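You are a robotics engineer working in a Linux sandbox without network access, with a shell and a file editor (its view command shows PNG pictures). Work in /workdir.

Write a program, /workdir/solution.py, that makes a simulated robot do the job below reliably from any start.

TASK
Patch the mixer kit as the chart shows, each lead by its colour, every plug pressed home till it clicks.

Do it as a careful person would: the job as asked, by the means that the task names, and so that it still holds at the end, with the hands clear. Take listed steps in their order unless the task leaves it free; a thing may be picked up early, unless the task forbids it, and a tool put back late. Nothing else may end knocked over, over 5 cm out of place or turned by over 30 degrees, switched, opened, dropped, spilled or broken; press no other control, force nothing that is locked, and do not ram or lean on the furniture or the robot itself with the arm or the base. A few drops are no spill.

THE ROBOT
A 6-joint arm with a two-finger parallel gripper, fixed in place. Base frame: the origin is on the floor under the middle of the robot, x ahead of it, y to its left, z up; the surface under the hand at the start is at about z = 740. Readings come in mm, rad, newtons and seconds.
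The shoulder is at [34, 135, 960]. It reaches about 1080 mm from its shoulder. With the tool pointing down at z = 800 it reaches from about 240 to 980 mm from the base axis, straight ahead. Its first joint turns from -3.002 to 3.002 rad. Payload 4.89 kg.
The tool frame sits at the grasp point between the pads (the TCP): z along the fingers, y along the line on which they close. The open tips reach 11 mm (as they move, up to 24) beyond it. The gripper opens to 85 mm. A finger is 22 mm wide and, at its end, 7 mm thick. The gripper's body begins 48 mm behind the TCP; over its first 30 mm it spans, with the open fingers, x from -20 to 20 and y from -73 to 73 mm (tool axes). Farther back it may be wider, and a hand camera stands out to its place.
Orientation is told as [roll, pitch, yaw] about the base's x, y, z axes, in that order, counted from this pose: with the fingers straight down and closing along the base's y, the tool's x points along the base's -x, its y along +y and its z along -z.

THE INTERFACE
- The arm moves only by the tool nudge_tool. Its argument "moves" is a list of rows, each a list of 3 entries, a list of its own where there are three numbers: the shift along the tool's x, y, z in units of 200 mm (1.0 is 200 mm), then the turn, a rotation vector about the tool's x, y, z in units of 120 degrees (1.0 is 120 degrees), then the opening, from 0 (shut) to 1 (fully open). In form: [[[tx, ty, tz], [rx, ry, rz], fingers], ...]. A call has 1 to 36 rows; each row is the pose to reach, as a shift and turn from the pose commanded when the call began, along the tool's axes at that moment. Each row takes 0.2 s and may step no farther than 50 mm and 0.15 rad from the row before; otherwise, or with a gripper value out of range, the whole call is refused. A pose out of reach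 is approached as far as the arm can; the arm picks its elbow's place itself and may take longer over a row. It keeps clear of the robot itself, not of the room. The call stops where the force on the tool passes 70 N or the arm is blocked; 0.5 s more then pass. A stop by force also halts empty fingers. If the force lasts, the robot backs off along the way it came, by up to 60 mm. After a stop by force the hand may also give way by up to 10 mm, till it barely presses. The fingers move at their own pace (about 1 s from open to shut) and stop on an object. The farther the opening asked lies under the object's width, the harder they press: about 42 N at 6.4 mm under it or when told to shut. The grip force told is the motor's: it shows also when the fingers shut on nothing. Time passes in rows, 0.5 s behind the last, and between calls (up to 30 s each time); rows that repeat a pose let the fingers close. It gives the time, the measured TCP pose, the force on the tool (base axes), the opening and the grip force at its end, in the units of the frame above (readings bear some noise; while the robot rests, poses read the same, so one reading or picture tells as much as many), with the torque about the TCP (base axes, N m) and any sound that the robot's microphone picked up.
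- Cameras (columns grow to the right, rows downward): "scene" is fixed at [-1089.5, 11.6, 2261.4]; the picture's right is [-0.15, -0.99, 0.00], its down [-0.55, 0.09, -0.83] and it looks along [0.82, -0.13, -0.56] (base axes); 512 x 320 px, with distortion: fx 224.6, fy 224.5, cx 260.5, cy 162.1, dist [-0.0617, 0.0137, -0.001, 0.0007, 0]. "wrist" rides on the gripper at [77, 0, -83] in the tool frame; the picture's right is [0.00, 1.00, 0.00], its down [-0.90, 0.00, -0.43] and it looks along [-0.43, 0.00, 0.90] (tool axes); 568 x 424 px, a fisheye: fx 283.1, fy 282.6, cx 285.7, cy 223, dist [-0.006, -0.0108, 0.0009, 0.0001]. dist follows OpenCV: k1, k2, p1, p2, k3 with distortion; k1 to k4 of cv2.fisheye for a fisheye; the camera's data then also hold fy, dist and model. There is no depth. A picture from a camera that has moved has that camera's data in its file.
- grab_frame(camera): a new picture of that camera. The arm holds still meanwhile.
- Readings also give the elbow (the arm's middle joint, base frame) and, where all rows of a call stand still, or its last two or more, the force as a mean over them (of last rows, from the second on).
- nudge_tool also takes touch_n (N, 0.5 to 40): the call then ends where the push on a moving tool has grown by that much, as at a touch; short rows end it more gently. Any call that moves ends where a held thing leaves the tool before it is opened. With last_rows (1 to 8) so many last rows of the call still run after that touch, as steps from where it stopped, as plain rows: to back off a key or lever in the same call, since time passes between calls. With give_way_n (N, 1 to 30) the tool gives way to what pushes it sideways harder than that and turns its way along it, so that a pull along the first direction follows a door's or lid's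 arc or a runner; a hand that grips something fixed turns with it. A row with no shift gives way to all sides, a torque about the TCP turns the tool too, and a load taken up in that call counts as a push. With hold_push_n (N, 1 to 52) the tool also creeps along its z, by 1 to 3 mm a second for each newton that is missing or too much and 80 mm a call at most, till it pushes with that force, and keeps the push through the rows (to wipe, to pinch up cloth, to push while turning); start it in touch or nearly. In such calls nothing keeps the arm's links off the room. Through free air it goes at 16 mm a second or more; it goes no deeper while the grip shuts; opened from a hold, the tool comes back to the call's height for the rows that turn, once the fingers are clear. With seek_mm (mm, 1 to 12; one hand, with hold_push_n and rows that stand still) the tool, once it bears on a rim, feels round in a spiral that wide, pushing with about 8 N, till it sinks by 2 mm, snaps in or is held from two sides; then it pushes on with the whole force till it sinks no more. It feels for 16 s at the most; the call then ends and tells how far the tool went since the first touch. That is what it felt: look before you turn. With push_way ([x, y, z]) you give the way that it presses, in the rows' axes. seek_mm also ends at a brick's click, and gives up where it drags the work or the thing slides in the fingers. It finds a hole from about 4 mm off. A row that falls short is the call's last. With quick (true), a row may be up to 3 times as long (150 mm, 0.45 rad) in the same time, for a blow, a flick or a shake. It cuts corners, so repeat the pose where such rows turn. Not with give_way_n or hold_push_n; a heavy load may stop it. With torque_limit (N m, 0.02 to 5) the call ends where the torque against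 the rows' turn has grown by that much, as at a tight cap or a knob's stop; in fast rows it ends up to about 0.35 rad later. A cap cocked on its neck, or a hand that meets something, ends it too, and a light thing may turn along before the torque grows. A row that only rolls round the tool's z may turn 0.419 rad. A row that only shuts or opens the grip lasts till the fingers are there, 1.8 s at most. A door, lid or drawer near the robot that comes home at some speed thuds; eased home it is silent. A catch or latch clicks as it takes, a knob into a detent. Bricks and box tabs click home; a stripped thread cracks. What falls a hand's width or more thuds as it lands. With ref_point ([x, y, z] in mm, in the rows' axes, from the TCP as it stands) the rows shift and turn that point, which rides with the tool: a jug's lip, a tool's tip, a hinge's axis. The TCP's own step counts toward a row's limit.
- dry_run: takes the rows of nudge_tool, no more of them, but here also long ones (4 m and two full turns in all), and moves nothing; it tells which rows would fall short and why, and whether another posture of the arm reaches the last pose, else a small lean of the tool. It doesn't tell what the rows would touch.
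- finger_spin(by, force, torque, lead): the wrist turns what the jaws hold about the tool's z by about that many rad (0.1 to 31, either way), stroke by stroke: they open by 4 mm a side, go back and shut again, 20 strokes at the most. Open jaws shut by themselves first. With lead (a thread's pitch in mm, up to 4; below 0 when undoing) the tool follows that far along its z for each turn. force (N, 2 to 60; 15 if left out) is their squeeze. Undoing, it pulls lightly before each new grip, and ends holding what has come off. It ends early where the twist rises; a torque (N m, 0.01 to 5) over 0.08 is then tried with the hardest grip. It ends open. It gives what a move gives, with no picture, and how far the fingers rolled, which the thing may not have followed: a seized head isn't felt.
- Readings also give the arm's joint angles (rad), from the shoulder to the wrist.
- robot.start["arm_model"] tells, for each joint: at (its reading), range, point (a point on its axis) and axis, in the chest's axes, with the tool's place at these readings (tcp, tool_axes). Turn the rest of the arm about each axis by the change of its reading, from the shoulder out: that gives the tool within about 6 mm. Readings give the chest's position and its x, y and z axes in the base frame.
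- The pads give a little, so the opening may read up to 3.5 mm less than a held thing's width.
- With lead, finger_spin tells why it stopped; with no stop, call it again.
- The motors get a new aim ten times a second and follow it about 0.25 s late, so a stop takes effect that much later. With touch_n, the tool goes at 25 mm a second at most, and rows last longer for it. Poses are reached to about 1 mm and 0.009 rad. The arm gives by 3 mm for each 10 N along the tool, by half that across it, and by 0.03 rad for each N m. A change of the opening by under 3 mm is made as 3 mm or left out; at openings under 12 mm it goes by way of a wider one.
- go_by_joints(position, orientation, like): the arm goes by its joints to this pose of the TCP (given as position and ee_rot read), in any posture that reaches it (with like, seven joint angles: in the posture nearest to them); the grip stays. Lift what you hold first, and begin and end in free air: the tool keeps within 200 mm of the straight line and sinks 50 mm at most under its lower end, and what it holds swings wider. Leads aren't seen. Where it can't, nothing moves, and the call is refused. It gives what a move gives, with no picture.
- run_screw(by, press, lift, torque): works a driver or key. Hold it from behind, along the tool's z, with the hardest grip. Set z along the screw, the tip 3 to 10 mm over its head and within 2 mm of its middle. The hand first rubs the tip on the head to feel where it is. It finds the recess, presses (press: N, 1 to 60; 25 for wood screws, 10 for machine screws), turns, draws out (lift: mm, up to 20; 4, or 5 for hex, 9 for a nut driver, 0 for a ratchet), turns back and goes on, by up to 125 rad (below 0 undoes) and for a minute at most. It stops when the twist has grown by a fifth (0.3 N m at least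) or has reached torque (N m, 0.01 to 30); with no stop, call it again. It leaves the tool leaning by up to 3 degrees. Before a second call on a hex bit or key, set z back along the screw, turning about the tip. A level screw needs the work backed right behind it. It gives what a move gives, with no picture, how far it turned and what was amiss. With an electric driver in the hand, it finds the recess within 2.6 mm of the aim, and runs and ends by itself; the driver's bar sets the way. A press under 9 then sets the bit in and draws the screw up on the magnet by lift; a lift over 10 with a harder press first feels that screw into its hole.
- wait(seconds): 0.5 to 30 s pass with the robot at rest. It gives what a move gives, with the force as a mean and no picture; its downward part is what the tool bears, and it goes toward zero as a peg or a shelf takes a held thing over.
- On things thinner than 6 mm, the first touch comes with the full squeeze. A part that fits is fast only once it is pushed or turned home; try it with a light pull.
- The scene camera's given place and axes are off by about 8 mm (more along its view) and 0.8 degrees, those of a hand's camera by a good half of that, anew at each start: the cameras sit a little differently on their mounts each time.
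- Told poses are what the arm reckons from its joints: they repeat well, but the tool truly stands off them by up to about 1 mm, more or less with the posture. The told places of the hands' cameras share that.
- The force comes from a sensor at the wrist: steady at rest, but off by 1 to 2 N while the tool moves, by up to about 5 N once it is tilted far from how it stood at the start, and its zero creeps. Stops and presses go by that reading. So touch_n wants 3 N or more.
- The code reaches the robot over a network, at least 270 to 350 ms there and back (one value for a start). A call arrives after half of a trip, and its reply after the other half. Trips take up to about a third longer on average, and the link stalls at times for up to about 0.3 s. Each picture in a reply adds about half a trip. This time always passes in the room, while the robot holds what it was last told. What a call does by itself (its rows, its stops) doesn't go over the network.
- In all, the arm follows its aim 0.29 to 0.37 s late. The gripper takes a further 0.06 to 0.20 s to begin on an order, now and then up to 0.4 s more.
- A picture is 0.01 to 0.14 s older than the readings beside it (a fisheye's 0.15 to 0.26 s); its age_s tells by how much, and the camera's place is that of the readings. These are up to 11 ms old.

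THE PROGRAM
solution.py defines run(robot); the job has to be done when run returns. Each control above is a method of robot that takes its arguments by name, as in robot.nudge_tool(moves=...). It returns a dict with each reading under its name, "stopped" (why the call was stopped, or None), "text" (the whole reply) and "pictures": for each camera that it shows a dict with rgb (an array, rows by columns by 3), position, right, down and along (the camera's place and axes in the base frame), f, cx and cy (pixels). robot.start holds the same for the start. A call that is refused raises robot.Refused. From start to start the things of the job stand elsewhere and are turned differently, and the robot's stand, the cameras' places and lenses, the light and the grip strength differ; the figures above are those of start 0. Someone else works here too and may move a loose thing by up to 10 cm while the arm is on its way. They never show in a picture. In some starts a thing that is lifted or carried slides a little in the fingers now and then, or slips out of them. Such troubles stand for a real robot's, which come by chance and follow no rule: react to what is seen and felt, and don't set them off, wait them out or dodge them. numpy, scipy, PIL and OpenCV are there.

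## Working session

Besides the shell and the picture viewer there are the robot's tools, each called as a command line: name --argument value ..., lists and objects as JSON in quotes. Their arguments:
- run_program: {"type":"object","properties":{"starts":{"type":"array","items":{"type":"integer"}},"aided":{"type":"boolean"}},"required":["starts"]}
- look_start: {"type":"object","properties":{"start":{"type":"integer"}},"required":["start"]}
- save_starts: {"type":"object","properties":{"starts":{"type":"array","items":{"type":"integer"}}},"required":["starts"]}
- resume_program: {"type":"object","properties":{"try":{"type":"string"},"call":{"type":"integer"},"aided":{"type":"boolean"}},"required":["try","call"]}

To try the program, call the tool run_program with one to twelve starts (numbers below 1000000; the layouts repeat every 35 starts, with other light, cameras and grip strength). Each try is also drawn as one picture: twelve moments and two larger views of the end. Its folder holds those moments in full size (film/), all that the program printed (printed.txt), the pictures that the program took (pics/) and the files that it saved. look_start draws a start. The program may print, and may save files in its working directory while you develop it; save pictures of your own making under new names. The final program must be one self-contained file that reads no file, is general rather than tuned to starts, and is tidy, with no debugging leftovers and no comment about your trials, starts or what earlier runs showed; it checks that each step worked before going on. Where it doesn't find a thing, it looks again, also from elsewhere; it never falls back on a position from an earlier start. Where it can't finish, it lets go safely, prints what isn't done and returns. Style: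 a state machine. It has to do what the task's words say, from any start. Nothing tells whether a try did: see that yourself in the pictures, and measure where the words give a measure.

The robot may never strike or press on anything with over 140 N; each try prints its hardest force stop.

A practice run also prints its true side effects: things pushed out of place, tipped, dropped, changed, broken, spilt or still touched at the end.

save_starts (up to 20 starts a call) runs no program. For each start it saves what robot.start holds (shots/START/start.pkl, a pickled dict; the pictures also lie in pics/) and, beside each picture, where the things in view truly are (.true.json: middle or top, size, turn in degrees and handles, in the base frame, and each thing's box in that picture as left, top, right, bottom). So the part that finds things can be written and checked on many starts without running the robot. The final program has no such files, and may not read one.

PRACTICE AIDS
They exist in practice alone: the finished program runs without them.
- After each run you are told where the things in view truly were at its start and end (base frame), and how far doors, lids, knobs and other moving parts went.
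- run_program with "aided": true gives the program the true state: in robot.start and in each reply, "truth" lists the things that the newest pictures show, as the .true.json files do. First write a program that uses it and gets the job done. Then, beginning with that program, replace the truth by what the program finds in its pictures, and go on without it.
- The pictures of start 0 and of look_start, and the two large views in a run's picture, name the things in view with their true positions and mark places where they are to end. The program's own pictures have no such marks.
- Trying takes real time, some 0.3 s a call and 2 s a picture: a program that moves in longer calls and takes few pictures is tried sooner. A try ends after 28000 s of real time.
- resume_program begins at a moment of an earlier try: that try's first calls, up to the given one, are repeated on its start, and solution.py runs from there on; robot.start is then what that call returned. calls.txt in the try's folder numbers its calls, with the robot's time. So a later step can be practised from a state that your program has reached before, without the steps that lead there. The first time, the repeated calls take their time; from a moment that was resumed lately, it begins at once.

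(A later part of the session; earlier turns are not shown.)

View /workdir/v/a.png

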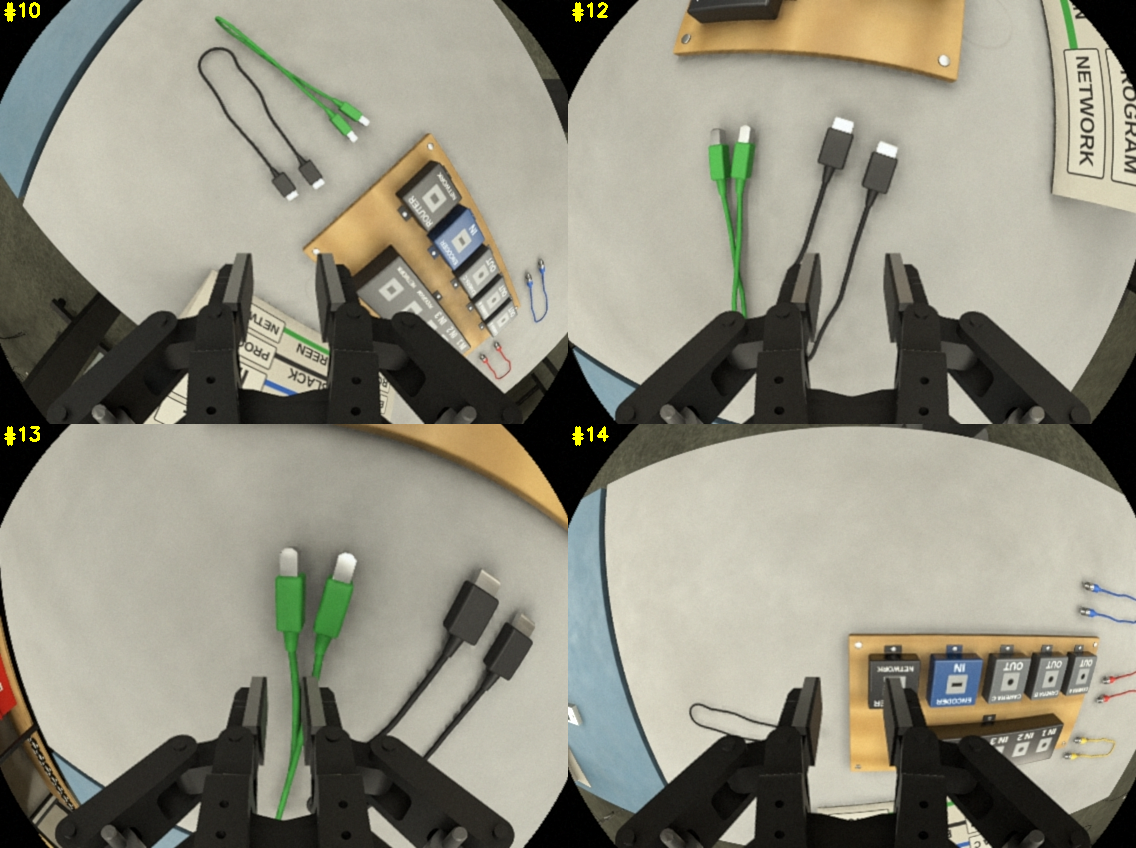

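```bash
cd /workdir && wc -l src/*.py && cat src/60_job.py
```

```text
  230 src/10_base.py
  124 src/20_kit.py
  117 src/30_chart.py
  190 src/35_plugs.py
  154 src/40_room.py
  189 src/45_grasps.py
   84 src/47_held.py
   86 src/50_hand.py
  627 src/60_job.py
 1801 total


# ---------------------------------------------------------------- the job

# The leads are patched from right to left, and the hand leans away from those that are done (degrees from u).
LEANS = {"CAMERA A": 180, "CAMERA B": 180, "CAMERA C": -90, "ENCODER": -90, "ROUTER": -90,
         "IN 1": 180, "IN 2": 180, "IN 3": 180, "PROGRAM": 90, "NETWORK": 90}
SEARCH_STATIONS = ((-170, 110), (500, 110), (160, -120), (-130, -110), (450, -110), (-330, 60), (660, 60), (160, 110))
WORK_AREA = ((-460.0, -335.0), (790.0, 400.0))
SKY, LEASH = 235.0, 300.0
TRIES = (8, 16)
VEERS = (0, 55, -55, 130)

# The steps of pressing home: force, and how far the hand sways meanwhile.
PUSHES = ((20, 0), (26, 0), (26, 2), (32, 3), (38, 0), (44, 0))

# The held plug's way from over its free end to its socket, with the cable nearly taut: share of the way and height.
TOW_ARC = ((0.0, 262.0), (0.38, 240.0), (0.7, 188.0), (0.92, 125.0))


class Job:
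    """The state machine: each state is a method that returns the next state, or None at the end."""

    def __init__(self, robot):
        self.hand = Hand(robot)
        self.picture = robot.start.get("pictures", {}).get("wrist")
        self.kit = self.room = self.view = self.chart_colours = None
        self.routes, self.last_seen = {}, {}
        self.attempts = collections.Counter()
        self.colour = self.socket = self.plug = self.grasp = self.rest = None
        self.neighbours, self.close_views = [], []
        self.side = self.mouth = self.rim = self.held = None
        self.misses = self.regrips = 0
        self.cluttered = self.inspected = False
        self.snags, self.carries = collections.Counter(), collections.Counter()
        self.holds, self.mistaken, self.awkward, self.shifty = {}, [], [], []
        self.landings, self.fumbles = collections.Counter(), 0

    # ---- ways of moving and looking

    @property
    def front(self):
        return self.kit.pose[3] - math.pi / 2

    @property
    def tether(self):
        """The socket that holds the other end of the lead in work, if any."""
        return next((name for name in self.routes[self.colour] if name in self.room.seated), None)

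    @property
    def holding(self):
        return self.hand.gap == 0 and self.hand.width > 1.0

    @property
    def has_plug(self):
        """Whether the fingers lie flat on the plug's sides."""
        return self.holding and abs(self.hand.width - self.plug.breadth) < 1.5

    def clear_path(self, goals, open_air=()):
        """The poses through the goals, or None; the legs in open_air also keep above the leads."""
        poses, gap = [self.hand.pose], round(max(self.hand.width, self.hand.gap))
        least = min(-1.0, self.room.clearance(poses[0], gap) - 2)
        for leg, goal in enumerate(goals):
            part = between(poses[-1], goal)
            canopy = leg in open_air and bool(self.room.seated)
            if any(self.room.clearance(pose, gap, canopy) < (-1.0 if leg else least) for pose in part):
                return None
            poses += part
        if self.hand.gap == 0 and self.tether is not None:
            spans = np.linalg.norm([p - self.kit.socket(self.tether) - 40 * UP for p, _ in poses], axis=1)
            if spans.max() > max(LEASH, spans[0] + 5):
                return None
        return poses[1:] if self.hand.can_follow(poses[1:]) else None

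    def follow_first(self, ways):
        """Follow the first clear one of some (goals, legs in open air); False if none is clear or the arm stops."""
        for goals, open_air in ways:
            poses = self.clear_path(goals, open_air)
            if poses is not None:
                return self.hand.follow(poses)
        note("no way")
        return False

    def travel(self, goal, gap):
        """Take the empty hand to a pose through free air: straight if that is clear, else up, across and down."""
        start, sky = self.hand.pose, self.kit.table + SKY
        home = viewing_pose(self.kit.world([160, -40, 0]), 400, self.front)
        ways = [([lifted(start, sky), lifted(goal, sky), goal], [1]),
                ([raised(start, 60), lifted(goal, sky), goal], [1]), ([lifted(start, sky), raised(goal, 60), goal], [1]),
                ([lifted(start, sky), home, lifted(goal, sky), goal], [1, 2]),
                ([raised(start, 60), home, raised(goal, 60), goal], []), ([home, raised(goal, 60), goal], [])]
        if start[0][2] > self.kit.table + 75:
            ways.insert(0, ([goal], [0]) if goal[0][2] > self.kit.table + 75 else ([raised(goal, 45), goal], [0]))
        self.hand.gap = gap
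        return self.follow_first(ways)

    def bring(self, goal):
        """Take the held plug to a pose, over the seated plugs."""
        start, table = self.hand.pose, self.kit.table
        ways = []
        for height, share in itertools.product((200, 240, 160), (0.4, 0.15, 0.7)):
            midway = at_height(start[0] + share * (goal[0] - start[0]), table + height)
            ways += [([raised(start, 35), (midway, R), lifted(goal, table + height), goal], [])
                     for R in (start[1], halfway(start, goal), goal[1])]
        return self.follow_first(ways)

    def arch(self, pose, height):
        """Poses that take the held plug from a low pose to upright over the other end of its lead.

        There the hand can turn without winding the cable round itself."""
        grasp, foot = self.grasp, at_height(self.kit.socket(self.tether), self.kit.table)
        face, (way, _, top) = pose[0] + pose[1] @ grasp.face, (pose[1] @ grasp.axes).T
        out = at_height(face - foot, 0.0)
        if way[2] < -0.7:
            aside = heading(bearing(top) + math.copysign(math.pi / 2, cross(top, out)[2]))
            return [raised(pose, 80), grasp.holding(foot + 115 * aside + 0.92 * height * UP, -UP, heading(bearing(top)))]
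        ahead = heading(bearing(way))
        return [(pose[0] + 35 * UP - 0.04 * out, pose[1]),
                grasp.holding(foot + 0.72 * out + 0.62 * height * UP, unit(ahead - UP), unit(ahead + UP)),
                grasp.holding(foot + 45 * ahead + height * UP, -UP, ahead)]

    def swing(self, goal):
        """Take the held plug of a lead whose other end is seated to a pose."""
        ways = [(self.arch(self.hand.pose, height) + self.arch(goal, height)[::-1] + [goal], []) for height in (290, 240)]
        poses = next(filter(None, itertools.starmap(self.clear_path, ways)), None)
        if poses is not None:
            return self.hand.follow(poses)
        note("no swing")
        return self.bring(goal)

    def hang_ways(self, spot, way, top):
        """Ways to lift the loose lead till it hangs and to take it over a spot, round the front of the board."""
        start, kit = self.hand.pose, self.kit
        here = self.grasp.tip(start)
        u, v, _ = kit.local(here)
        corner = kit.world([u, min(v, -130.0), 0])
        inward = unit(at_height(-here, 0.0))
        for facing, lower, drawn_in in itertools.product(((way, top), (-UP, inward)), (0, 50), (0.0, 0.25, 0.6)):
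            places = [at_height(here + drawn_in * (corner - here), kit.table + 480 - lower),
                      at_height(corner + drawn_in * (spot - corner), kit.table + 450 - lower)]
            yield [raised(start, 50), *[self.grasp.holding(place, *facing) for place in places],
                   self.grasp.holding(at_height(spot, kit.table + 380), way, top)]

    def tow(self, hover):
        """Take the first plug of a lead to its socket so that the other one is left in front, its cable stretched."""
        kit, grasp = self.kit, self.grasp
        second = next(name for name in self.routes[self.colour] if name != self.socket)
        places = [place for place in landing_places(self.room, self.colour, self.socket, self.neighbours)
                  if plan_plugging(self.room, place, NO_SPHERES, second) is not None]
        skipped = self.landings[self.colour] % max(len(places), 1)
        self.landings[self.colour] += 1
        for place, away in itertools.product(places[skipped:] + places[:skipped], (2.1, 2.8, 1.6)):
            out = place.angles[0]
            top = heading(out - math.copysign(away, wrap(out - self.side)))
            arc = [grasp.holding(at_height(place.face + share * (self.mouth - place.face), kit.table + height), -UP, top)
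                   for share, height in TOW_ARC]
            if min(self.room.clearance(pose, 20) for pose in arc) < 0 or not self.hand.can_reach(arc[0]):
                continue
            arc[-1] = grasp.holding(arc[-1][0] + arc[-1][1] @ grasp.face, -UP, heading(self.side))
            for goals in self.hang_ways(place.face, -UP, top):
                poses = self.clear_path(goals + arc + [hover])
                if poses is not None:
                    note("tow", kit.local(place.face), math.degrees(bearing(top @ kit.axes)), len(poses))
                    self.last_seen[self.colour] = place.middle
                    return self.hand.follow(poses)
        note("no tow")
        return self.bring(hover)

    def look_at(self, target, distance, sides, slant):
        """A picture of a target from the first of the sides that the arm can get to, or None."""
        for extra, side in itertools.product((0, 50), sides):
            pose = viewing_pose(target, distance + extra, side, slant)
            if self.room.clearance(pose, LOOK_GAP, canopy=bool(self.room.seated)) > 5 and self.travel(pose, LOOK_GAP):
                return self.hand.look()
        return None

    def side_view(self, plug, side):
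        """A close picture of a lying plug from its left (1) or right (-1), or None."""
        across, points = heading(plug.angles[0] + side * math.pi / 2), plug.along(np.array([4.0, -14.0, -42.0])) + 4 * UP
        lens_sides = plug.angles[0] + np.array([0, 0.6, 1.3, 2.0, 2.6, -0.5]) * side
        for (aside, height), lens_side in itertools.product(((105, 205), (115, 260), (55, 230), (60, 300)), lens_sides):
            slant = max(0.0, math.atan2(aside * across @ heading(lens_side), height))
            pose = viewing_pose(plug.middle, 0.0, lens_side, slant)
            pose = (pose[0] + aside * across + height * UP, pose[1])
            sight = View(self.picture, pose, 0.0, self.hand.mount)
            if (sight.shows(points).all() and self.room.in_sight(sight.place, points)
                    and self.room.clearance(pose, LOOK_GAP, bool(self.room.seated)) > 0 and self.travel(pose, LOOK_GAP)):
                return self.hand.look()
        return None

    def loose_plugs(self, view, centre, reach):
        """The plugs on the table round a centre, the clearest first, less what has proved to be something else."""
        found = [item for colour in LEADS
                 for item in spot_plugs(view, colour, self.kit, centre, reach, hidden=self.room.mask(view, colour))]
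        return [plug for score, plug in sorted(found, key=lambda item: -item[0])
                if score > 0.7 and np.all(np.diff([WORK_AREA[0], self.kit.local(plug.middle)[:2], WORK_AREA[1]], axis=0) > 0)
                and count_near(plug.middle, self.mistaken) < 2]

    def plan(self, plug, neighbours, cables=NO_SPHERES):
        """(cost, grasp, pose to lay it at), or None; the last is None where the plug can go straight to its socket."""
        litter, failures = np.vstack([plug_litter(neighbours), cables]), count_near(plug.middle, self.awkward)
        plan = plan_plugging(self.room, plug, litter, self.socket) if failures == 0 else None
        if plan is not None:
            return plan[0] + np.linalg.norm(plug.face - self.kit.socket(self.socket)) / 200, plan[1], None
        grasps = moving_grasps(self.room, plug, litter, failures)
        plan = plan_laying(self.room, [grasp for _, grasp in grasps], neighbours, self.socket, self.tether) if grasps else None
        return plan and (20 + grasps[0][0] + 5 * failures + np.linalg.norm(plug.face) / 200, *plan)

    # ---- states

    def find_kit(self):
        hand = self.hand
        view = View(hand.robot.start["pictures"]["wrist"], hand.pose, hand.width)
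        for spare in ([600, 200], [550, -100], [450, 450], [700, 100], [600, 200]):
            outline = board_outline(view)
            middle = at_height(spare, TABLE_GUESS) if outline is None else outline[0]
            hand.go(viewing_pose(middle, 400, bearing(middle) + math.pi), gap=LOOK_GAP)
            view = hand.look()
            outline = board_outline(view)
            if outline is None:
                continue
            middle, _, angle = outline
            side = angle - math.copysign(math.pi / 2, heading(angle + math.pi / 2) @ middle)
            hand.go(viewing_pose(middle, 330, side))
            self.view = hand.look()
            self.kit = recognise_kit(self.view)
            if self.kit is not None:
                self.room = Room(self.kit)
                return self.calibrate
            view = self.view
        return self.finish

    def calibrate(self):
        views = [self.view]
        for u, distance, side, slant in ((110, 225, -1.2, 0.25), (160, 200, 0, 0), (160, 230, 0, 0.55), (220, 225, 1.2, 0.25)):
            views.append(self.look_at(self.kit.world([u, 50, 45]), distance, [self.front + side], slant))
        views = [view for view in views if view is not None]
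        for reach in (12.0, 3.0):
            sightings = sight_sockets(views, self.kit, reach)
            self.kit, self.hand.mount, miss = fit_kit(sightings, self.kit, self.hand.mount)
        self.room.kit = self.kit
        note("kit", self.kit.pose, miss, len(sightings), "base", self.kit.local([0, 0, 740]))
        self.attempts["kit"] += 1
        return self.find_kit if (miss > 1.0 or len(sightings) < 20) and self.attempts["kit"] < 3 else self.find_chart

    def find_chart(self):
        for u, distance, side, slant in ((160, 330, 0, 0.7), (160, 400, 0, 0.8), (100, 360, -0.4, 0.6), (220, 360, 0.4, 0.6)):
            self.view = self.look_at(self.kit.world([u, 320, 130]), distance, [self.front + side], slant)
            found = self.view and locate_chart(self.view, self.kit)
            if found:
                self.room.chart, self.chart_colours = found
                return self.read_chart
        return self.finish

    def read_chart(self):
        chart, views = self.room.chart, [self.view]
        for across, up, distance in ((-110, 175, 230), (110, 175, 230), (-110, 100, 230), (110, 100, 230), (0, 150, 280)):
            view = self.look_at(chart.at(float(across), float(up)), distance, [bearing(-chart.back)], 0.8)
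            views += [view] if view else []
            routes = read_routes(views, chart, self.chart_colours)
            if routes is not None:
                self.routes = dict(sorted(routes.items(), key=lambda route: -SOCKETS[route[1][1]][1][0]))
< truncated lines 274-333 >
            note("measured", share, len(self.close_views), math.degrees(wrap(self.plug.angles[0] - self.kit.pose[3])), math.degrees(self.plug.angles[2]), plug=self.plug)
            self.neighbours = [fit_plug([self.view] + self.close_views, other, 0.3)[0]
                               if np.linalg.norm(other.middle - spotted.middle) < 60 else other for other in self.neighbours]
            cables = cable_litter([self.view] + self.close_views, self.plug, self.kit.table)
            plan = self.plan(self.plug, self.neighbours, cables) if share > 0.6 else None
            note(" litter", len(cables), plan and plan[0])
            if plan is not None:
                _, self.grasp, self.rest = plan
                return self.pick_up
        self.mistaken.append(spotted.middle)
        return self.next_plug

    def unplug(self):
        """The lead's free plug can't be had: take the seated one out again, so as to draw the free one forward."""
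        hand, socket = self.hand, self.tether
        pose, grasp = self.holds[socket]
        note("UNPLUG", socket)
        self.fumbles = 0
        if not self.travel(backed_off(pose, 60), grasp.plug.breadth + 12) or not hand.go(pose, step=5, touch_n=8):
            note("UNPLUG BLOCKED", hand.reply["stopped"])
            hand.go(backed_off(hand.pose, 50))
            return self.next_plug
        hand.grip(0)
        hand.shift(35 * UP, step=2.0)
        self.grasp, self.plug = grasp, grasp.plug
        note(" pulled", hand.width, hand.force, hand.reply["stopped"], hand.reply.get("heard"))
        if not self.has_plug:
            return self.let_go
        self.socket, hand.popped = self.routes[self.colour][0], False
        self.room.unseat(socket)
        return self.carry

    def pick_up(self):
        hand = self.hand
        note("grasp", math.degrees(self.grasp.tilt), self.grasp.gap, self.rest is not None, self.grasp.by_cable)
        if not self.travel(self.grasp.above(25), self.grasp.gap):
            note("TRAVEL FAILED", hand.reply["stopped"])
            self.awkward.append(self.plug.middle)
            return self.next_plug
        view = hand.look()
        plug, share = fit_plug([view], self.plug, 2.0)
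        if share < 0.3 or np.linalg.norm(plug.middle - self.plug.middle) > 4:
            note("MOVED", share, plug.face - self.plug.face)
            self.shifty.append(self.plug.middle)
            if count_near(self.plug.middle, self.shifty, 3.0) < 2:
                return self.next_plug
        else:
            self.plug = fit_plug(self.close_views + [view], self.plug, 0.05)[0]
        self.plug = settled(self.plug, self.kit.table)
        self.grasp = self.grasp.onto(self.plug)
        if not hand.go(self.grasp.above(8), self.grasp.pose, step=8, touch_n=4):
            note("TOUCHED", hand.pose[0] - self.grasp.pose[0], hand.force)
            if hand.pose[0][2] > self.grasp.pose[0][2] + 5:
                return self.fumble
            hand.shift(1.0 * UP)
        return self.close_fingers

    def close_fingers(self):
        hand, plug = self.hand, self.plug
        hand.grip(0)
        flat = plug.kind != "bnc" and not self.grasp.by_cable
        if flat and self.holding and min(abs(hand.width - plug.breadth), abs(hand.width - plug.depth)) > 0.5:
            note("CANTED", hand.width)
            hand.grip(hand.width + 5)
            hand.grip(0)
        self.grasp.taken_at(hand.pose)
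        note("gripped", hand.width, hand.reply["grasp_force"], plug=plug)
        if flat and abs(hand.width - plug.depth) < abs(hand.width - plug.breadth):
            self.grasp.plug = self.plug = Plug(self.colour, plug.face, plug.angles + [0, 0, math.pi / 2])
        widest = 8.0 if self.grasp.by_cable else math.hypot(plug.breadth, plug.depth * flat) + 1.5
        if not self.holding or hand.width > widest:
            return self.fumble
        if self.rest is not None:
            return self.lay_down
        return self.carry if self.has_plug else self.put_back

    def fumble(self):
        self.awkward.append(self.plug.middle)
        return self.let_go

    def put_back(self):
        """The hold will not do for plugging in: find a place to lay the plug and take it anew."""
        if not self.holding:
            return self.let_go
        plan = plan_laying(self.room, [self.grasp], self.neighbours, self.socket, self.tether)
        note("PUT BACK", plan is not None)
        self.rest = plan[1] if plan else self.grasp.pose
        return self.lay_down

    def lay_down(self):
        hand, grasp, above = self.hand, self.grasp, raised(self.rest, 20)
        if self.tether is None:
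            face, (way, _, top) = above[0] + above[1] @ grasp.face, (above[1] @ grasp.axes).T
            spots = [at_height(face - out * self.kit.v, self.kit.table + 85) for out in (140, 90, 40)]
            ways = [(goals + [grasp.holding(spot, way, top), above], [])
                    for spot in spots for goals in self.hang_ways(spot, way, top)]
            if not self.follow_first(ways) and self.holding:
                self.bring(above)
        else:
            self.swing(above)
        if self.holding:
            tip, gap = grasp.tip(hand.pose), round(grasp.gap)
            drops = np.arange(0.0, tip[2] - self.room.support(tip) - 4, 2.0)
            clear = itertools.takewhile(lambda drop: self.room.clearance(raised(hand.pose, -drop), gap) > 1, drops)
            hand.shift(-max(clear, default=0.0) * UP, step=6, touch_n=4)
        return self.let_go

    def let_go(self):
        hand = self.hand
        note("let go", hand.width, hand.reply["stopped"])
        self.last_seen[self.colour] = hand.pose[0]
        hand.grip(self.grasp.gap)
        hand.shift(60 * UP)
        note("laid", snap=self)
        return self.next_plug

    def carry(self):
        side = plugging_side(self.room, self.grasp, self.socket, VEERS[self.carries[self.socket] % len(VEERS)])
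        if side is None:
            return self.put_back
        kit, self.side, self.held = self.kit, side[1], self.grasp
        self.mouth, self.rim = kit.socket(self.socket), None
        self.misses = self.regrips = 0
        self.cluttered = False
        hover = self.grasp.over(self.mouth, self.side, 28)
        arrived = self.tow(hover) if self.tether is None else self.swing(hover)
        note("hover", math.degrees(wrap(self.side - kit.pose[3])), self.hand.width, self.hand.force, self.hand.reply["stopped"])
        return self.aim if arrived and self.has_plug else self.put_back

    def aim(self):
        """Look at the held plug and the socket together, and set the one over the other."""
        hand, before, views = self.hand, self.held, []
        for pose in (before.over(self.mouth, self.side, 24), before.showing(self.mouth, self.side, 10)):
            hand.go(pose, step=5, touch_n=5)
            views.append(hand.look())
        view, (slip, match) = views[-1], find_slip(views, self.grasp)
        note("aim", slip[:2], math.degrees(slip[2]), match, grasp=self.grasp)
        if not self.has_plug or match < 0.4 or abs(slip[2]) > 0.35:
            return self.withdraw
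        slight = np.linalg.norm(self.grasp.after(slip).tip(hand.pose) - self.grasp.tip(hand.pose)) < 2.5
        self.held = self.grasp.after(slip * (0.5 if slight and self.rim is None else 1.0))
        sight = find_mouth(view, self.kit, self.socket, self.side)
        self.cluttered, hand.tare = self.cluttered or sight is None, hand.force
        if sight is not None and self.rim is None:
            self.mouth = view.place + sight * (sight @ (self.mouth - view.place))
        elif sight is not None:
            self.mouth = view.place + sight * (self.held.tip(self.rim)[2] - view.place[2]) / sight[2]
        note(" mouth", sight is not None, (self.mouth - self.kit.socket(self.socket)) @ self.kit.axes)
        return self.enter

    @property
    def depth(self):
        """How far the held plug's tip is under the socket's mouth."""
        return self.mouth[2] - self.held.tip(self.hand.pose)[2]

    def enter(self):
        """Lower the plug till it touches: a cable if that is early, else the plate or the inside of the socket."""
        hand = self.hand
        hand.clicked = False
        hand.go(self.held.over(self.mouth, self.side, 3), step=5, touch_n=5)
        hand.go(self.held.over(self.mouth, self.side, -7), step=1.5, touch_n=6)
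        note(" enter", self.depth, hand.force @ self.kit.axes)
        if hand.clicked or self.depth > 3.0:
            return self.press_home
        return self.snagged if self.depth < -2.8 else self.feel

    def feel(self):
        """Find out whether the tip is in the hole, and feel round for the hole if it is not."""
        hand, touch, depth = self.hand, self.hand.pose, self.depth
        if depth > 0.8:
            hand.press_down(12, np.zeros((5, 3)))
            note(" try", self.depth)
            if self.depth > depth + 0.65:
                return self.press_home
            hand.ease()
        hand.press_down(7, np.zeros((3, 3)), seek_mm=4)
        note(" SEEK", self.depth, (self.held.tip(hand.pose) - self.mouth) @ self.kit.axes, hand.reply["stopped"])
        self.rim = touch if self.rim is None or touch[0][2] > self.rim[0][2] else self.rim
        return self.press_home if hand.clicked or self.depth > depth + 1.2 else self.missed

    def snagged(self):
        """A cable lies across the socket: brush it off, or come down anew with the hand turned another way."""
        hand = self.hand
        self.snags[self.socket] += 1
        note(" SWEEP", self.snags[self.socket])
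        hand.ease()
        hand.shift((max(self.depth, 0) + 8) * UP, step=5)
        self.cluttered = True
        if not self.has_plug or self.snags[self.socket] % 6 == 0:
            return self.withdraw
        if self.snags[self.socket] % 3:
            return self.sweep
        self.carries[self.socket] += 1
        return self.carry

    def sweep(self):
        hand, over = self.hand, functools.partial(self.held.over, side=self.side)
        way = heading(self.side + math.pi * (0.0, 1.0, 0.5, 1.0, 1.5)[self.snags[self.socket] % 5])
        beside, beyond = self.mouth - 13 * way, self.mouth + 22 * way
        if hand.go(over(beside, height=10), over(beside, height=1.5), step=4, touch_n=4):
            hand.go(over(beyond, height=1.5), over(self.mouth, height=1.5), step=5, touch_n=6)
        hand.shift(8 * UP)
        return self.aim

    def missed(self):
        hand = self.hand
        self.misses += 1
        note(" MISSED", self.misses)
        hand.ease()
        hand.shift((max(self.depth, 0) + 6) * UP)
        return self.aim if self.misses < 3 and self.has_plug else self.withdraw

    def press_home(self):
        """Press harder step by step till the plug clicks, but not onto what may be a cable under it."""
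        hand, lean, start = self.hand, heading(self.side), self.depth
        back = (self.mouth - self.held.tip(hand.pose)) @ lean * lean
        centring = np.outer(np.minimum(np.arange(1, 9) / 3, 1), 0.7 * back)
        sway = np.outer([0, 1, 1, 0, -1, -1, 0, 0], lean)
        depths = [start]
        for force, shifts in [(14, centring)] + [(force, reach * sway) for force, reach in PUSHES]:
            stalled = force > 26 and self.regrips == 0 and depths[-1] - depths[-3] < 0.5
            if hand.clicked or self.depth > self.plug.shape["nose"] + 3:
                break
            if force > 20 and self.regrips == 0 and self.depth < min(start + 1, 3.5):
                return self.missed
            if force > 26 and self.cluttered and self.snags[self.socket] < 5:
                return self.snagged
            if stalled:
                break
            hand.press_down(force, shifts)
            depths.append(self.depth)
            note(" push", force, self.depth, (self.held.tip(hand.pose) - self.mouth)[:2] @ self.kit.axes[:2, :2], hand.force @ self.kit.axes, hand.reply.get("heard"))
        hand.ease()
        if hand.clicked:
            return self.release
        return self.regrip if self.depth > 4.5 and self.regrips < 2 else self.withdraw

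    def regrip(self):
        """The plug sticks part way in: let it stand up by itself in the socket, and take it anew."""
        hand = self.hand
        self.regrips += 1
        hand.grip(self.plug.breadth + 6)
        hand.go(self.grasp.over(self.mouth, self.side, 4.5 - self.plug.shape["nose"]), step=3, touch_n=8)
        hand.grip(0)
        self.held = self.grasp
        note(" REGRIP", hand.width, hand.force)
        return self.press_home if self.has_plug else self.let_go

    def withdraw(self):
        hand = self.hand
        hand.ease()
        hand.shift((max(self.depth, 0) + 30) * UP, step=5)
        note("WITHDRAW", hand.width, hand.force)
        self.carries[self.socket] += 1
        return self.put_back

    def release(self):
        hand = self.hand
        self.room.seat(self.socket, self.colour)
        self.holds[self.socket], self.fumbles = (self.grasp.over(self.mouth, self.side, -self.plug.shape["nose"]), self.grasp), 0
        hand.grip(self.plug.breadth + 14)
        p, R = backed_off(hand.pose, 50)
        tops = [(at_height(p * drawn_in, self.kit.table + SKY), R) for drawn_in in (1.0, 0.94, 0.88)]
        free = hand.go((p, R), next((top for top in tops if joints_for(*top) is not None), tops[-1]), step=5, touch_n=5)
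        note("released", free, hand.force, hand.reply["stopped"], hand.pose[0][2] - self.kit.table, snap=self)
        return self.next_plug

    def recover(self):
        """A call was refused, or a picture made no sense: put down what is held and go on, or give up."""
        self.attempts["recover"] += 1
        if self.attempts["recover"] > 6:
            return self.give_up
        if not self.routes:
            return self.find_kit
        return self.withdraw if self.holding else self.next_plug

    def give_up(self):
        if self.holding:
            self.hand.grip(self.grasp.gap)
        self.hand.go(lifted(self.hand.pose, TABLE_GUESS + SKY), step=5, touch_n=8)
        return self.report

    def finish(self):
        if self.room is not None:
            self.travel(viewing_pose(self.kit.world([160, 40, 0]), 470, self.front), FULL_GAP)
        return self.report

    def report(self):
        undone = [f"the {colour} lead in {socket}" for colour, sockets in self.routes.items()
                  for socket in sockets if socket not in self.room.seated]
        if not self.routes:
            print("Nothing is patched:", "the kit was not found." if self.room is None else "the chart could not be read.")
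        elif undone:
            print("Not plugged in:", ", ".join(undone))
        return None


def run(robot):
    job = Job(robot)
    state = job.find_kit
    while state is not None:
        try:
            state = state()
        except (robot.Refused, ValueError, IndexError, cv2.error):
            state = job.report if state == job.give_up else job.recover
```

```bash
cd /workdir && cat src/45_grasps.py src/40_room.py
```

```text
# ---------------------------------------------------------------- grasps

PAD_CORNER = np.array([-11.0, 0.0, 24.0])
PLUG_IN_TILTS = np.radians([60, 55, 50, 45])
MOVING_TILTS = np.radians([30, 15, 0, 45, -15])

CABLE_HOLDS = (64.0, 80.0)

# Where a lead's free plug is set down, seen from the socket of its first plug: degrees from u, and distance.
LANDINGS = ((-72, 305), (-90, 290), (-60, 320), (-108, 305), (-50, 330), (-120, 320))


class Grasp:
    """A hold on a lying plug from above, with the hand leaning back over the cable by tilt.

    With a tilt near 60 degrees the nose stands out beyond the fingers, so that it can be plugged in.
    A turned hand has its camera on the cable's side."""

    def __init__(self, plug, tilt, play=8.0, aside=0.0, turned=False, back=None, roll=0.0, rise=0.0):
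        self.plug, self.tilt, self.manner = plug, tilt, (play, aside, turned, back, roll, rise)
        self.by_cable = back is not None and back > BODY_LENGTH + BOOT_LENGTH
        self.breadth = CABLE if self.by_cable else plug.breadth
        self.gap = self.breadth + 2 * play
        across = turn(roll * plug.way) @ unit(cross(UP, plug.way))
        top = cross(plug.way, across)
        R = np.column_stack([math.cos(tilt) * plug.way + math.sin(tilt) * top, -across,
                             math.sin(tilt) * plug.way - math.cos(tilt) * top])
        back = 5 + 22 * math.cos(tilt) if back is None else back
        corner = PAD_CORNER * [math.copysign(1, tilt + 1e-6), 1, 1]
        p = plug.along(-back + (22 if tilt < 0 else 0)) - (plug.depth / 2 - 1.2 - rise) * top - R @ corner
        self.pose = (p + aside * across, R * [-1, -1, 1] if turned else R)
        self.axes = self.pose[1].T @ np.column_stack([plug.way, across, top])
        self.face = self.pose[1].T @ (plug.face - p)

    def above(self, height):
        """The pose on the way in, at some height over the plug's upper side."""
        return self.pose[0] + height * self.pose[1] @ self.axes[:, 2], self.pose[1]

    def onto(self, plug):
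        """The same grasp for a better measure of the plug."""
        return Grasp(plug, self.tilt, *self.manner)

    def taken_at(self, pose):
        """Note where the hand really closed; the fingers bring the plug to their middle."""
        self.face = pose[1].T @ (self.plug.face - pose[0]) * [1, 0, 1]

    def after(self, slip):
        """The hold once the plug has slipped by (slide, lift, pivot)."""
        grasp = copy.copy(self)
        grasp.face, grasp.axes = self.face + self.axes @ slipped(np.zeros(3), *slip), self.axes @ turn([0, -slip[2], 0])
        return grasp

    def tip(self, pose):
        return pose[0] + pose[1] @ (self.face + self.plug.shape["nose"] * self.axes[:, 0])

    def holding(self, face, way, top):
        """The tool's pose that puts the plug's face at a place, its nose along way and its upper side toward top."""
        R = np.column_stack([way, cross(top, way), top]) @ self.axes.T
        return face - R @ self.face, R

    def over(self, mouth, side, height):
        """The tool's pose with the plug upright and its tip at a height over a socket's mouth."""
        return self.holding(mouth + (height + self.plug.shape["nose"]) * UP, -UP, heading(side))

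    def showing(self, mouth, side, height):
        """Like over, but so that the camera sees the plug's tip against the light plate behind the hole."""
        (p, R), lean, half = self.over(mouth, side, height), heading(side), HOLES[self.plug.kind][not self.plug.on_edge] / 2
        sight = mouth + height * UP + half * lean - (p + R @ LENS_PLACE)
        behind = height * (sight @ lean) / sight[2] - half
        return p + (behind - half - 2.5) * lean, R


def backed_off(pose, distance):
    return pose[0] - distance * pose[1][:, 2], pose[1]


def raised(pose, height):
    return pose[0] + height * UP, pose[1]


def lifted(pose, level):
    return at_height(pose[0], max(pose[0][2], level)), pose[1]


def roomiest_grasp(room, plug, litter, tilt, turned=False, back=None):
    """The grasp with this tilt whose fingers keep best off the litter (spheres), and by how much; or (None, -inf)."""
    best = (None, -math.inf)
    roll = float(np.clip(plug.cant, -0.35, 0.35)) if abs(plug.cant) > 0.2 else 0.0
    for play, aside in ((8, 0), (5, 0), (6, 3), (6, -3), (3, 0))[bool(roll):]:
        grasps = (Grasp(plug, tilt, play, aside, turned, back, roll, rise) for rise in ((1.5, 3.0) if roll else (0.0,)))
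        grasp = next((g for g in grasps if all(room.clearance(g.above(up), g.gap) >= 0 for up in (0, 25, 70))), None)
        if grasp is None:
            continue
        free = min(gap_between(placed(hand_spheres(gap), grasp.pose), litter) for gap in (grasp.gap, grasp.gap - play))
        if free > best[1] + 1:
            best = (grasp, free)
        if free > 2:
            break
    return best


def plugging_side(room, grasp, socket, veer=0.0):
    """The best (cost, bearing) toward which the hand can lean as it plugs in, or None.

    A flat plug has to lie along its slot."""
    kit, plug = room.kit, grasp.plug
    if plug.kind == "bnc":
        sides = np.arange(12) * math.pi / 6
    else:
        sides = np.array([0, math.pi]) + (0 if plug.on_edge else math.pi / 2)
    costs = np.abs(wrap(sides - math.radians(LEANS[socket] + veer))) + 0.01 * np.cos(sides)
    for cost, side in sorted(zip(costs, kit.pose[3] + sides)):
        poses = [grasp.over(kit.socket(socket), side, height) for height in (-plug.shape["nose"], 20, 60, 110)]
        if all(room.clearance(pose, round(grasp.gap)) > 0 for pose in poses):
            return cost, side
    return None


def plan_plugging(room, plug, litter, socket):
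    """The best (cost, grasp) that takes a plug from where it lies into a socket, or None."""
    plans = []
    for tilt in PLUG_IN_TILTS:
        grasp, free = roomiest_grasp(room, plug, litter, tilt)
        side = plugging_side(room, grasp, socket) if free >= 0 else None
        if side is not None:
            plans.append((side[0] + 4 * (PLUG_IN_TILTS[0] - tilt) + 0.2 * max(0, 2 - free), grasp))
    return min(plans, key=lambda plan: plan[0], default=None)


def moving_grasps(room, plug, litter, failures):
    """The (cost, grasp), the best first, that can take a plug only to lay it elsewhere.

    They hold it by its body or by its cable; each failure shifts the choice to the next hold."""
    grasps = []
    for hold, back in enumerate((None,) + CABLE_HOLDS):
        for rank, (tilt, turned) in enumerate(itertools.product(MOVING_TILTS, (False, True))):
            grasp, free = roomiest_grasp(room, plug, litter, tilt, turned, back or 15 + 11 * math.cos(tilt))
            if grasp is not None:
                slant = 0.05 * rank if back is None else abs(tilt)
                grasps.append(((hold - max(0, failures - 1)) % 3 + slant + 0.3 * max(0, 2 - free) + 3 * (free < 0), grasp))
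        if grasps and min(cost for cost, _ in grasps) < 1:
            break
    return sorted(grasps, key=lambda item: item[0])


def landing_places(room, colour, socket, neighbours):
    """Places on the table in front of a socket for the other plug of its lead, nose outward, the best first."""
    kit, shape = room.kit, SHAPES[LEADS[colour]]
    places = []
    for rank, (degrees, distance) in enumerate(LANDINGS):
        out = kit.pose[3] + math.radians(degrees)
        face = at_height(kit.socket(socket), kit.table + shape["height"] / 2) + distance * heading(out)
        plug = Plug(colour, face, [out, 0, 0])
        crowd = min([np.linalg.norm(other.middle - plug.middle) for other in neighbours], default=math.inf)
        places.append((rank + max(0, 90 - crowd) / 15, plug))
    return [plug for _, plug in sorted(places, key=lambda place: place[0])]


def laying_places(room, plug, socket, neighbours):
    """Places in front of a socket for a plug whose lead is loose, the best first."""
    kit = room.kit
    anchor = kit.local(kit.socket(socket))
    pointing = 0.0 if kit.local(plug.face)[0] < anchor[0] else math.pi
    places = []
    for u, v, swing in itertools.product((0, -50, 50, -100, 100), (-170, -130, -210), (0, 0.4, -0.4, math.pi)):
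        laid = Plug(plug.colour, kit.world([anchor[0] + u, v, plug.depth / 2]), [kit.pose[3] + pointing + swing, 0, 0])
        crowd = min([np.linalg.norm(other.middle - laid.middle) for other in neighbours], default=math.inf)
        places.append((abs(u) / 100 + abs(v + 130) / 100 + abs(swing) + max(0, 70 - crowd) / 15, laid))
    return [laid for _, laid in sorted(places, key=lambda place: place[0])]


def plan_laying(room, grasps, neighbours, socket, tether):
    """The best (grasp, pose to let go at) that brings a plug to where it can be taken for plugging in, or None."""
    plug = grasps[0].plug
    if tether is None:
        places = laying_places(room, plug, socket, neighbours)
    else:
        places = [Plug(plug.colour, place.along(-50.0), place.angles)
                  for place in landing_places(room, plug.colour, tether, neighbours)]
    for laid in places:
        poses = ((grasp, grasp.holding(laid.face + 2 * UP, unit(laid.way - dip * UP), unit(UP + dip * laid.way)))
                 for dip in (0.0, 0.3) for grasp in grasps)
        plan = next(((grasp, pose) for grasp, pose in poses
                     if all(room.clearance(raised(pose, up), round(grasp.gap)) > 0 for up in (3, 70))), None)
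        if plan is not None and plan_plugging(room, laid, plug_litter(neighbours), socket) is not None:
            return plan
    return None


# ---------------------------------------------------------------- keeping clear

# Blocks of the kit: from u, to u, from v, to v, height.
BOXES = np.array([(-30, 30, -35, 35, 40), (50, 110, -35, 35, 40), (130, 190, -35, 35, 40), (211, 281, -35, 35, 40),
                  (302, 362, -35, 35, 40), (22, 310, 84, 160, 52)], float)
BLOCKS = np.vstack([BOXES, BOARD])
CANOPY = np.array([[-100.0, 460.0, -70.0, 200.0, 190.0]])
STAND_RADIUS, STAND_TOP = 235.0, 815.0
MAST = np.array([[-215.0, -65.0, 1365.0, 45.0]])
NO_SPHERES = np.zeros((0, 4))


@functools.lru_cache(maxsize=None)
def hand_spheres(gap):
    """Spheres (x, y, z, radius in the tool frame) that cover the hand, the wrist and the camera."""
    half = gap / 2
    tip = math.sqrt(57.15 ** 2 - (half - 5) ** 2) - 33.15
    finger = [(x, half + 3.25, tip - z, 3.25) for x in (-7.75, 0, 7.75) for z in (3.25, 10)]
    finger += [(x, half + 6, tip - z, 6) for x in (-6, 6) for z in (17, 26)]
    finger += [(x, y, z, 12) for x in (-8, 8) for y, z in ((half + 9, -24), (half + 21, -36), (51, -64))]
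    spheres = [(x, side * y, z, r) for x, y, z, r in finger for side in (-1, 1)]
    spheres += [(*(41 * heading(k * math.pi / 4))[:2], -96, 16) for k in range(8)]
    spheres += [(0, -20, -68, 24), (0, 20, -68, 24), (0, 0, -140, 50), (0, 0, -190, 50), (0, 0, -HAND_LENGTH, 72)]
    spheres += [(79, 0, -90, 24), (58, 0, -100, 18)]
    return np.array(spheres, float)


def arm_spheres(pose, joints):
    """Spheres (base frame) that cover the first wrist joint and the forearm, and those of the shoulder and upper arm."""
    p, R = pose
    q0, side, link = arm_plane(p, R[:, 2])
    wrist = p - HAND_LENGTH * R[:, 2] - WRIST_LINK * link
    end = wrist - SIDE_OFFSET * side
    upper = UPPER_ARM * (math.cos(joints[1]) * UP + math.sin(joints[1]) * heading(q0))
    outer = [wrist] + [end + t * (SHOULDER + upper - end) for t in (0, 0.25, 0.5)]
    inner = [SHOULDER, SHOULDER - 100 * UP] + [SHOULDER + SIDE_OFFSET * side + t * upper for t in np.linspace(0, 1, 6)]
    return [np.array([[*point, 72.0] for point in points]) for points in (outer, inner)]


def placed(spheres, pose):
    return np.column_stack([pose[0] + spheres[:, :3] @ pose[1].T, spheres[:, 3]])


def gap_between(a, b):
    """Smallest gap between two sets of spheres."""
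    if len(a) == 0 or len(b) == 0:
        return math.inf
    return float(np.min(np.linalg.norm(a[:, None, :3] - b[None, :, :3], axis=2) - a[:, 3:] - b[:, 3]))


def plug_spheres(plug):
    radius = plug.shape["height"] / 2
    aside = plug.shape["width"] / 2 - radius
    spheres = [(x, y, radius) for x in (-5, -11, -17, -23) for y in (-aside, aside)] + [(5, -aside, 4), (5, aside, 4), (-33, 0, 4)]
    return np.array([[*plug.world([x, y, 0.0]), r] for x, y, r in spheres])


def plug_litter(plugs):
    return np.vstack([NO_SPHERES] + [plug_spheres(plug) for plug in plugs])


def cable_litter(views, plug, table):
    """Small spheres wherever several views agree on a lead's colour near a plug, but for the plug and its own cable."""
    way, across = heading(plug.angles[0]), heading(plug.angles[0] + math.pi / 2)
    points = np.vstack([grid(at_height(plug.along(-40.0), table + z), way, across, 54, 30, 2.0) for z in (2, 6, 10, 14)])
    behind, aside = (plug.face - points) @ way, np.abs((points - plug.face) @ across)
    shown = np.array([view.shows(points) for view in views])
    litter = [NO_SPHERES]
    for colour in LEADS:
        alike = np.array([view.sample(points, likeness(view, colour)) > 0.5 for view in views])
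        own = np.where(behind < 34, plug.breadth / 2 + 3, 5 + 0.15 * (behind - 34)) if colour in (plug.colour, "black") else 0
        filled = np.all(alike | ~shown, axis=0) & (shown.sum(axis=0) >= 2) & (aside >= own)
        litter.append(np.column_stack([points[filled], np.ones(filled.sum())]))
    return np.vstack(litter)


class Room:
    """The things that the arm must not touch."""

    def __init__(self, kit):
        self.kit, self.chart = kit, None
        self.seated, self.seated_spheres = {}, NO_SPHERES

    def block_gaps(self, points, blocks=BLOCKS):
        q = self.kit.local(points)[:, None]
        out = np.stack([np.maximum(blocks[:, 0] - q[..., 0], q[..., 0] - blocks[:, 1]),
                        np.maximum(blocks[:, 2] - q[..., 1], q[..., 1] - blocks[:, 3]), q[..., 2] - blocks[:, 4]], -1)
        return np.min(np.linalg.norm(np.maximum(out, 0), axis=-1) + np.minimum(out.max(axis=-1), 0), axis=1)

    def chart_gaps(self, points):
        """Distance from the chart's wedge, or from all the room that it may take while it is not located."""
        chart, half = self.chart, CHART_SIZE[0] / 2
        if chart is None:
            chart, half = Chart(*self.kit.world([160, 185, 0])[:2], self.kit.pose[3], self.kit.table), half + 110
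        q = points - chart.foot
        out = np.column_stack([np.abs(q @ chart.across) - half, q @ cross(chart.across, chart.slope),
                               q[:, 2] - CHART_SIZE[1] * math.cos(CHART_LEAN)])
        return np.maximum(out.max(axis=1), np.linalg.norm(np.maximum(out[:, [0, 2]], 0), axis=1) + np.minimum(
            out[:, [0, 2]].max(axis=1), 0)) - 8

    def clearance(self, pose, gap, canopy=False):
        """The arm's smallest gap to the kit, the chart and the table (mm); far below zero if out of reach."""
        joints = joints_for(*pose)
        if joints is None:
            return -1000.0
        hand, (forearm, upper_arm) = placed(hand_spheres(gap), pose), arm_spheres(pose, joints)
        spheres = np.vstack([hand, forearm])
        points, radii = spheres[:, :3], spheres[:, 3]
        gaps = [points[:, 2] - self.kit.table + np.where(radii < 10, 2.0, 0), self.chart_gaps(points),
                self.block_gaps(points, np.vstack([BLOCKS, CANOPY]) if canopy else BLOCKS),
                np.maximum(np.hypot(points[:, 0], points[:, 1]) - STAND_RADIUS, points[:, 2] - STAND_TOP)]
        return min(float(np.min(gaps - radii)), gap_between(hand, upper_arm), gap_between(upper_arm, MAST),
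                   gap_between(spheres, self.seated_spheres))

    def seat(self, socket, colour):
        self.seated[socket] = colour
        self._stand_columns()

    def unseat(self, socket):
        del self.seated[socket]
        self._stand_columns()

    def _stand_columns(self):
        """Cover the seated plugs with spheres; the stiff start of the cable counts with the plug."""
        self.seated_spheres = np.array([[*(self.kit.socket(socket) + z * UP), r] for socket in self.seated
                                        for z, r in ((8, 10), (21, 10), (35, 6), (44, 4))]).reshape(-1, 4)

    def support(self, point):
        """Height of what is under a point."""
        u, v, _ = self.kit.local(point)
        under = (BLOCKS[:, 0] < u) & (u < BLOCKS[:, 1]) & (BLOCKS[:, 2] < v) & (v < BLOCKS[:, 3])
        return self.kit.table + BLOCKS[under, 4].max(initial=0.0)

    def in_sight(self, eye, points):
        lines = points[:, None] + np.linspace(0.04, 0.6, 20)[:, None] * (eye - points)[:, None]
        return self.block_gaps(lines.reshape(-1, 3), BOXES).min() > 0

    def mask(self, view, colour):
        """The pixels in which the kit, the chart or a seated plug could pass for a loose plug of a colour."""
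        t = np.linspace(0, 1, 9)
        square = np.array([(a, b) for a in t for b in t if a in (0, 1) or b in (0, 1)])
        boxes = {"black": BOXES, "blue": BOXES[3:4]}.get(colour, [])
        solids = [self.kit.world([(u0 - 2 + a * (u1 - u0 + 4), v0 - 2 + b * (v1 - v0 + 14), z)
                                  for a, b in square for z in (BOARD[4], top + 1)]) for u0, u1, v0, v1, top in boxes]
        for socket in (name for name, seated in self.seated.items() if seated == colour):
            solids.append(self.kit.socket(socket) + [13 * heading(a * 2 * math.pi) + z * UP for a in t for z in (0, 42)])
        if self.chart is not None:
            solids.append(self.chart.at((square[:, 0] - 0.5) * CHART_SIZE[0], square[:, 1] * CHART_SIZE[1]))
        mask = np.zeros(view.rgb.shape[:2], np.uint8)
        for points in solids:
            cv2.fillConvexPoly(mask, cv2.convexHull(np.round(view.project(points)).astype(np.int32)), 1)
        return mask > 0
```

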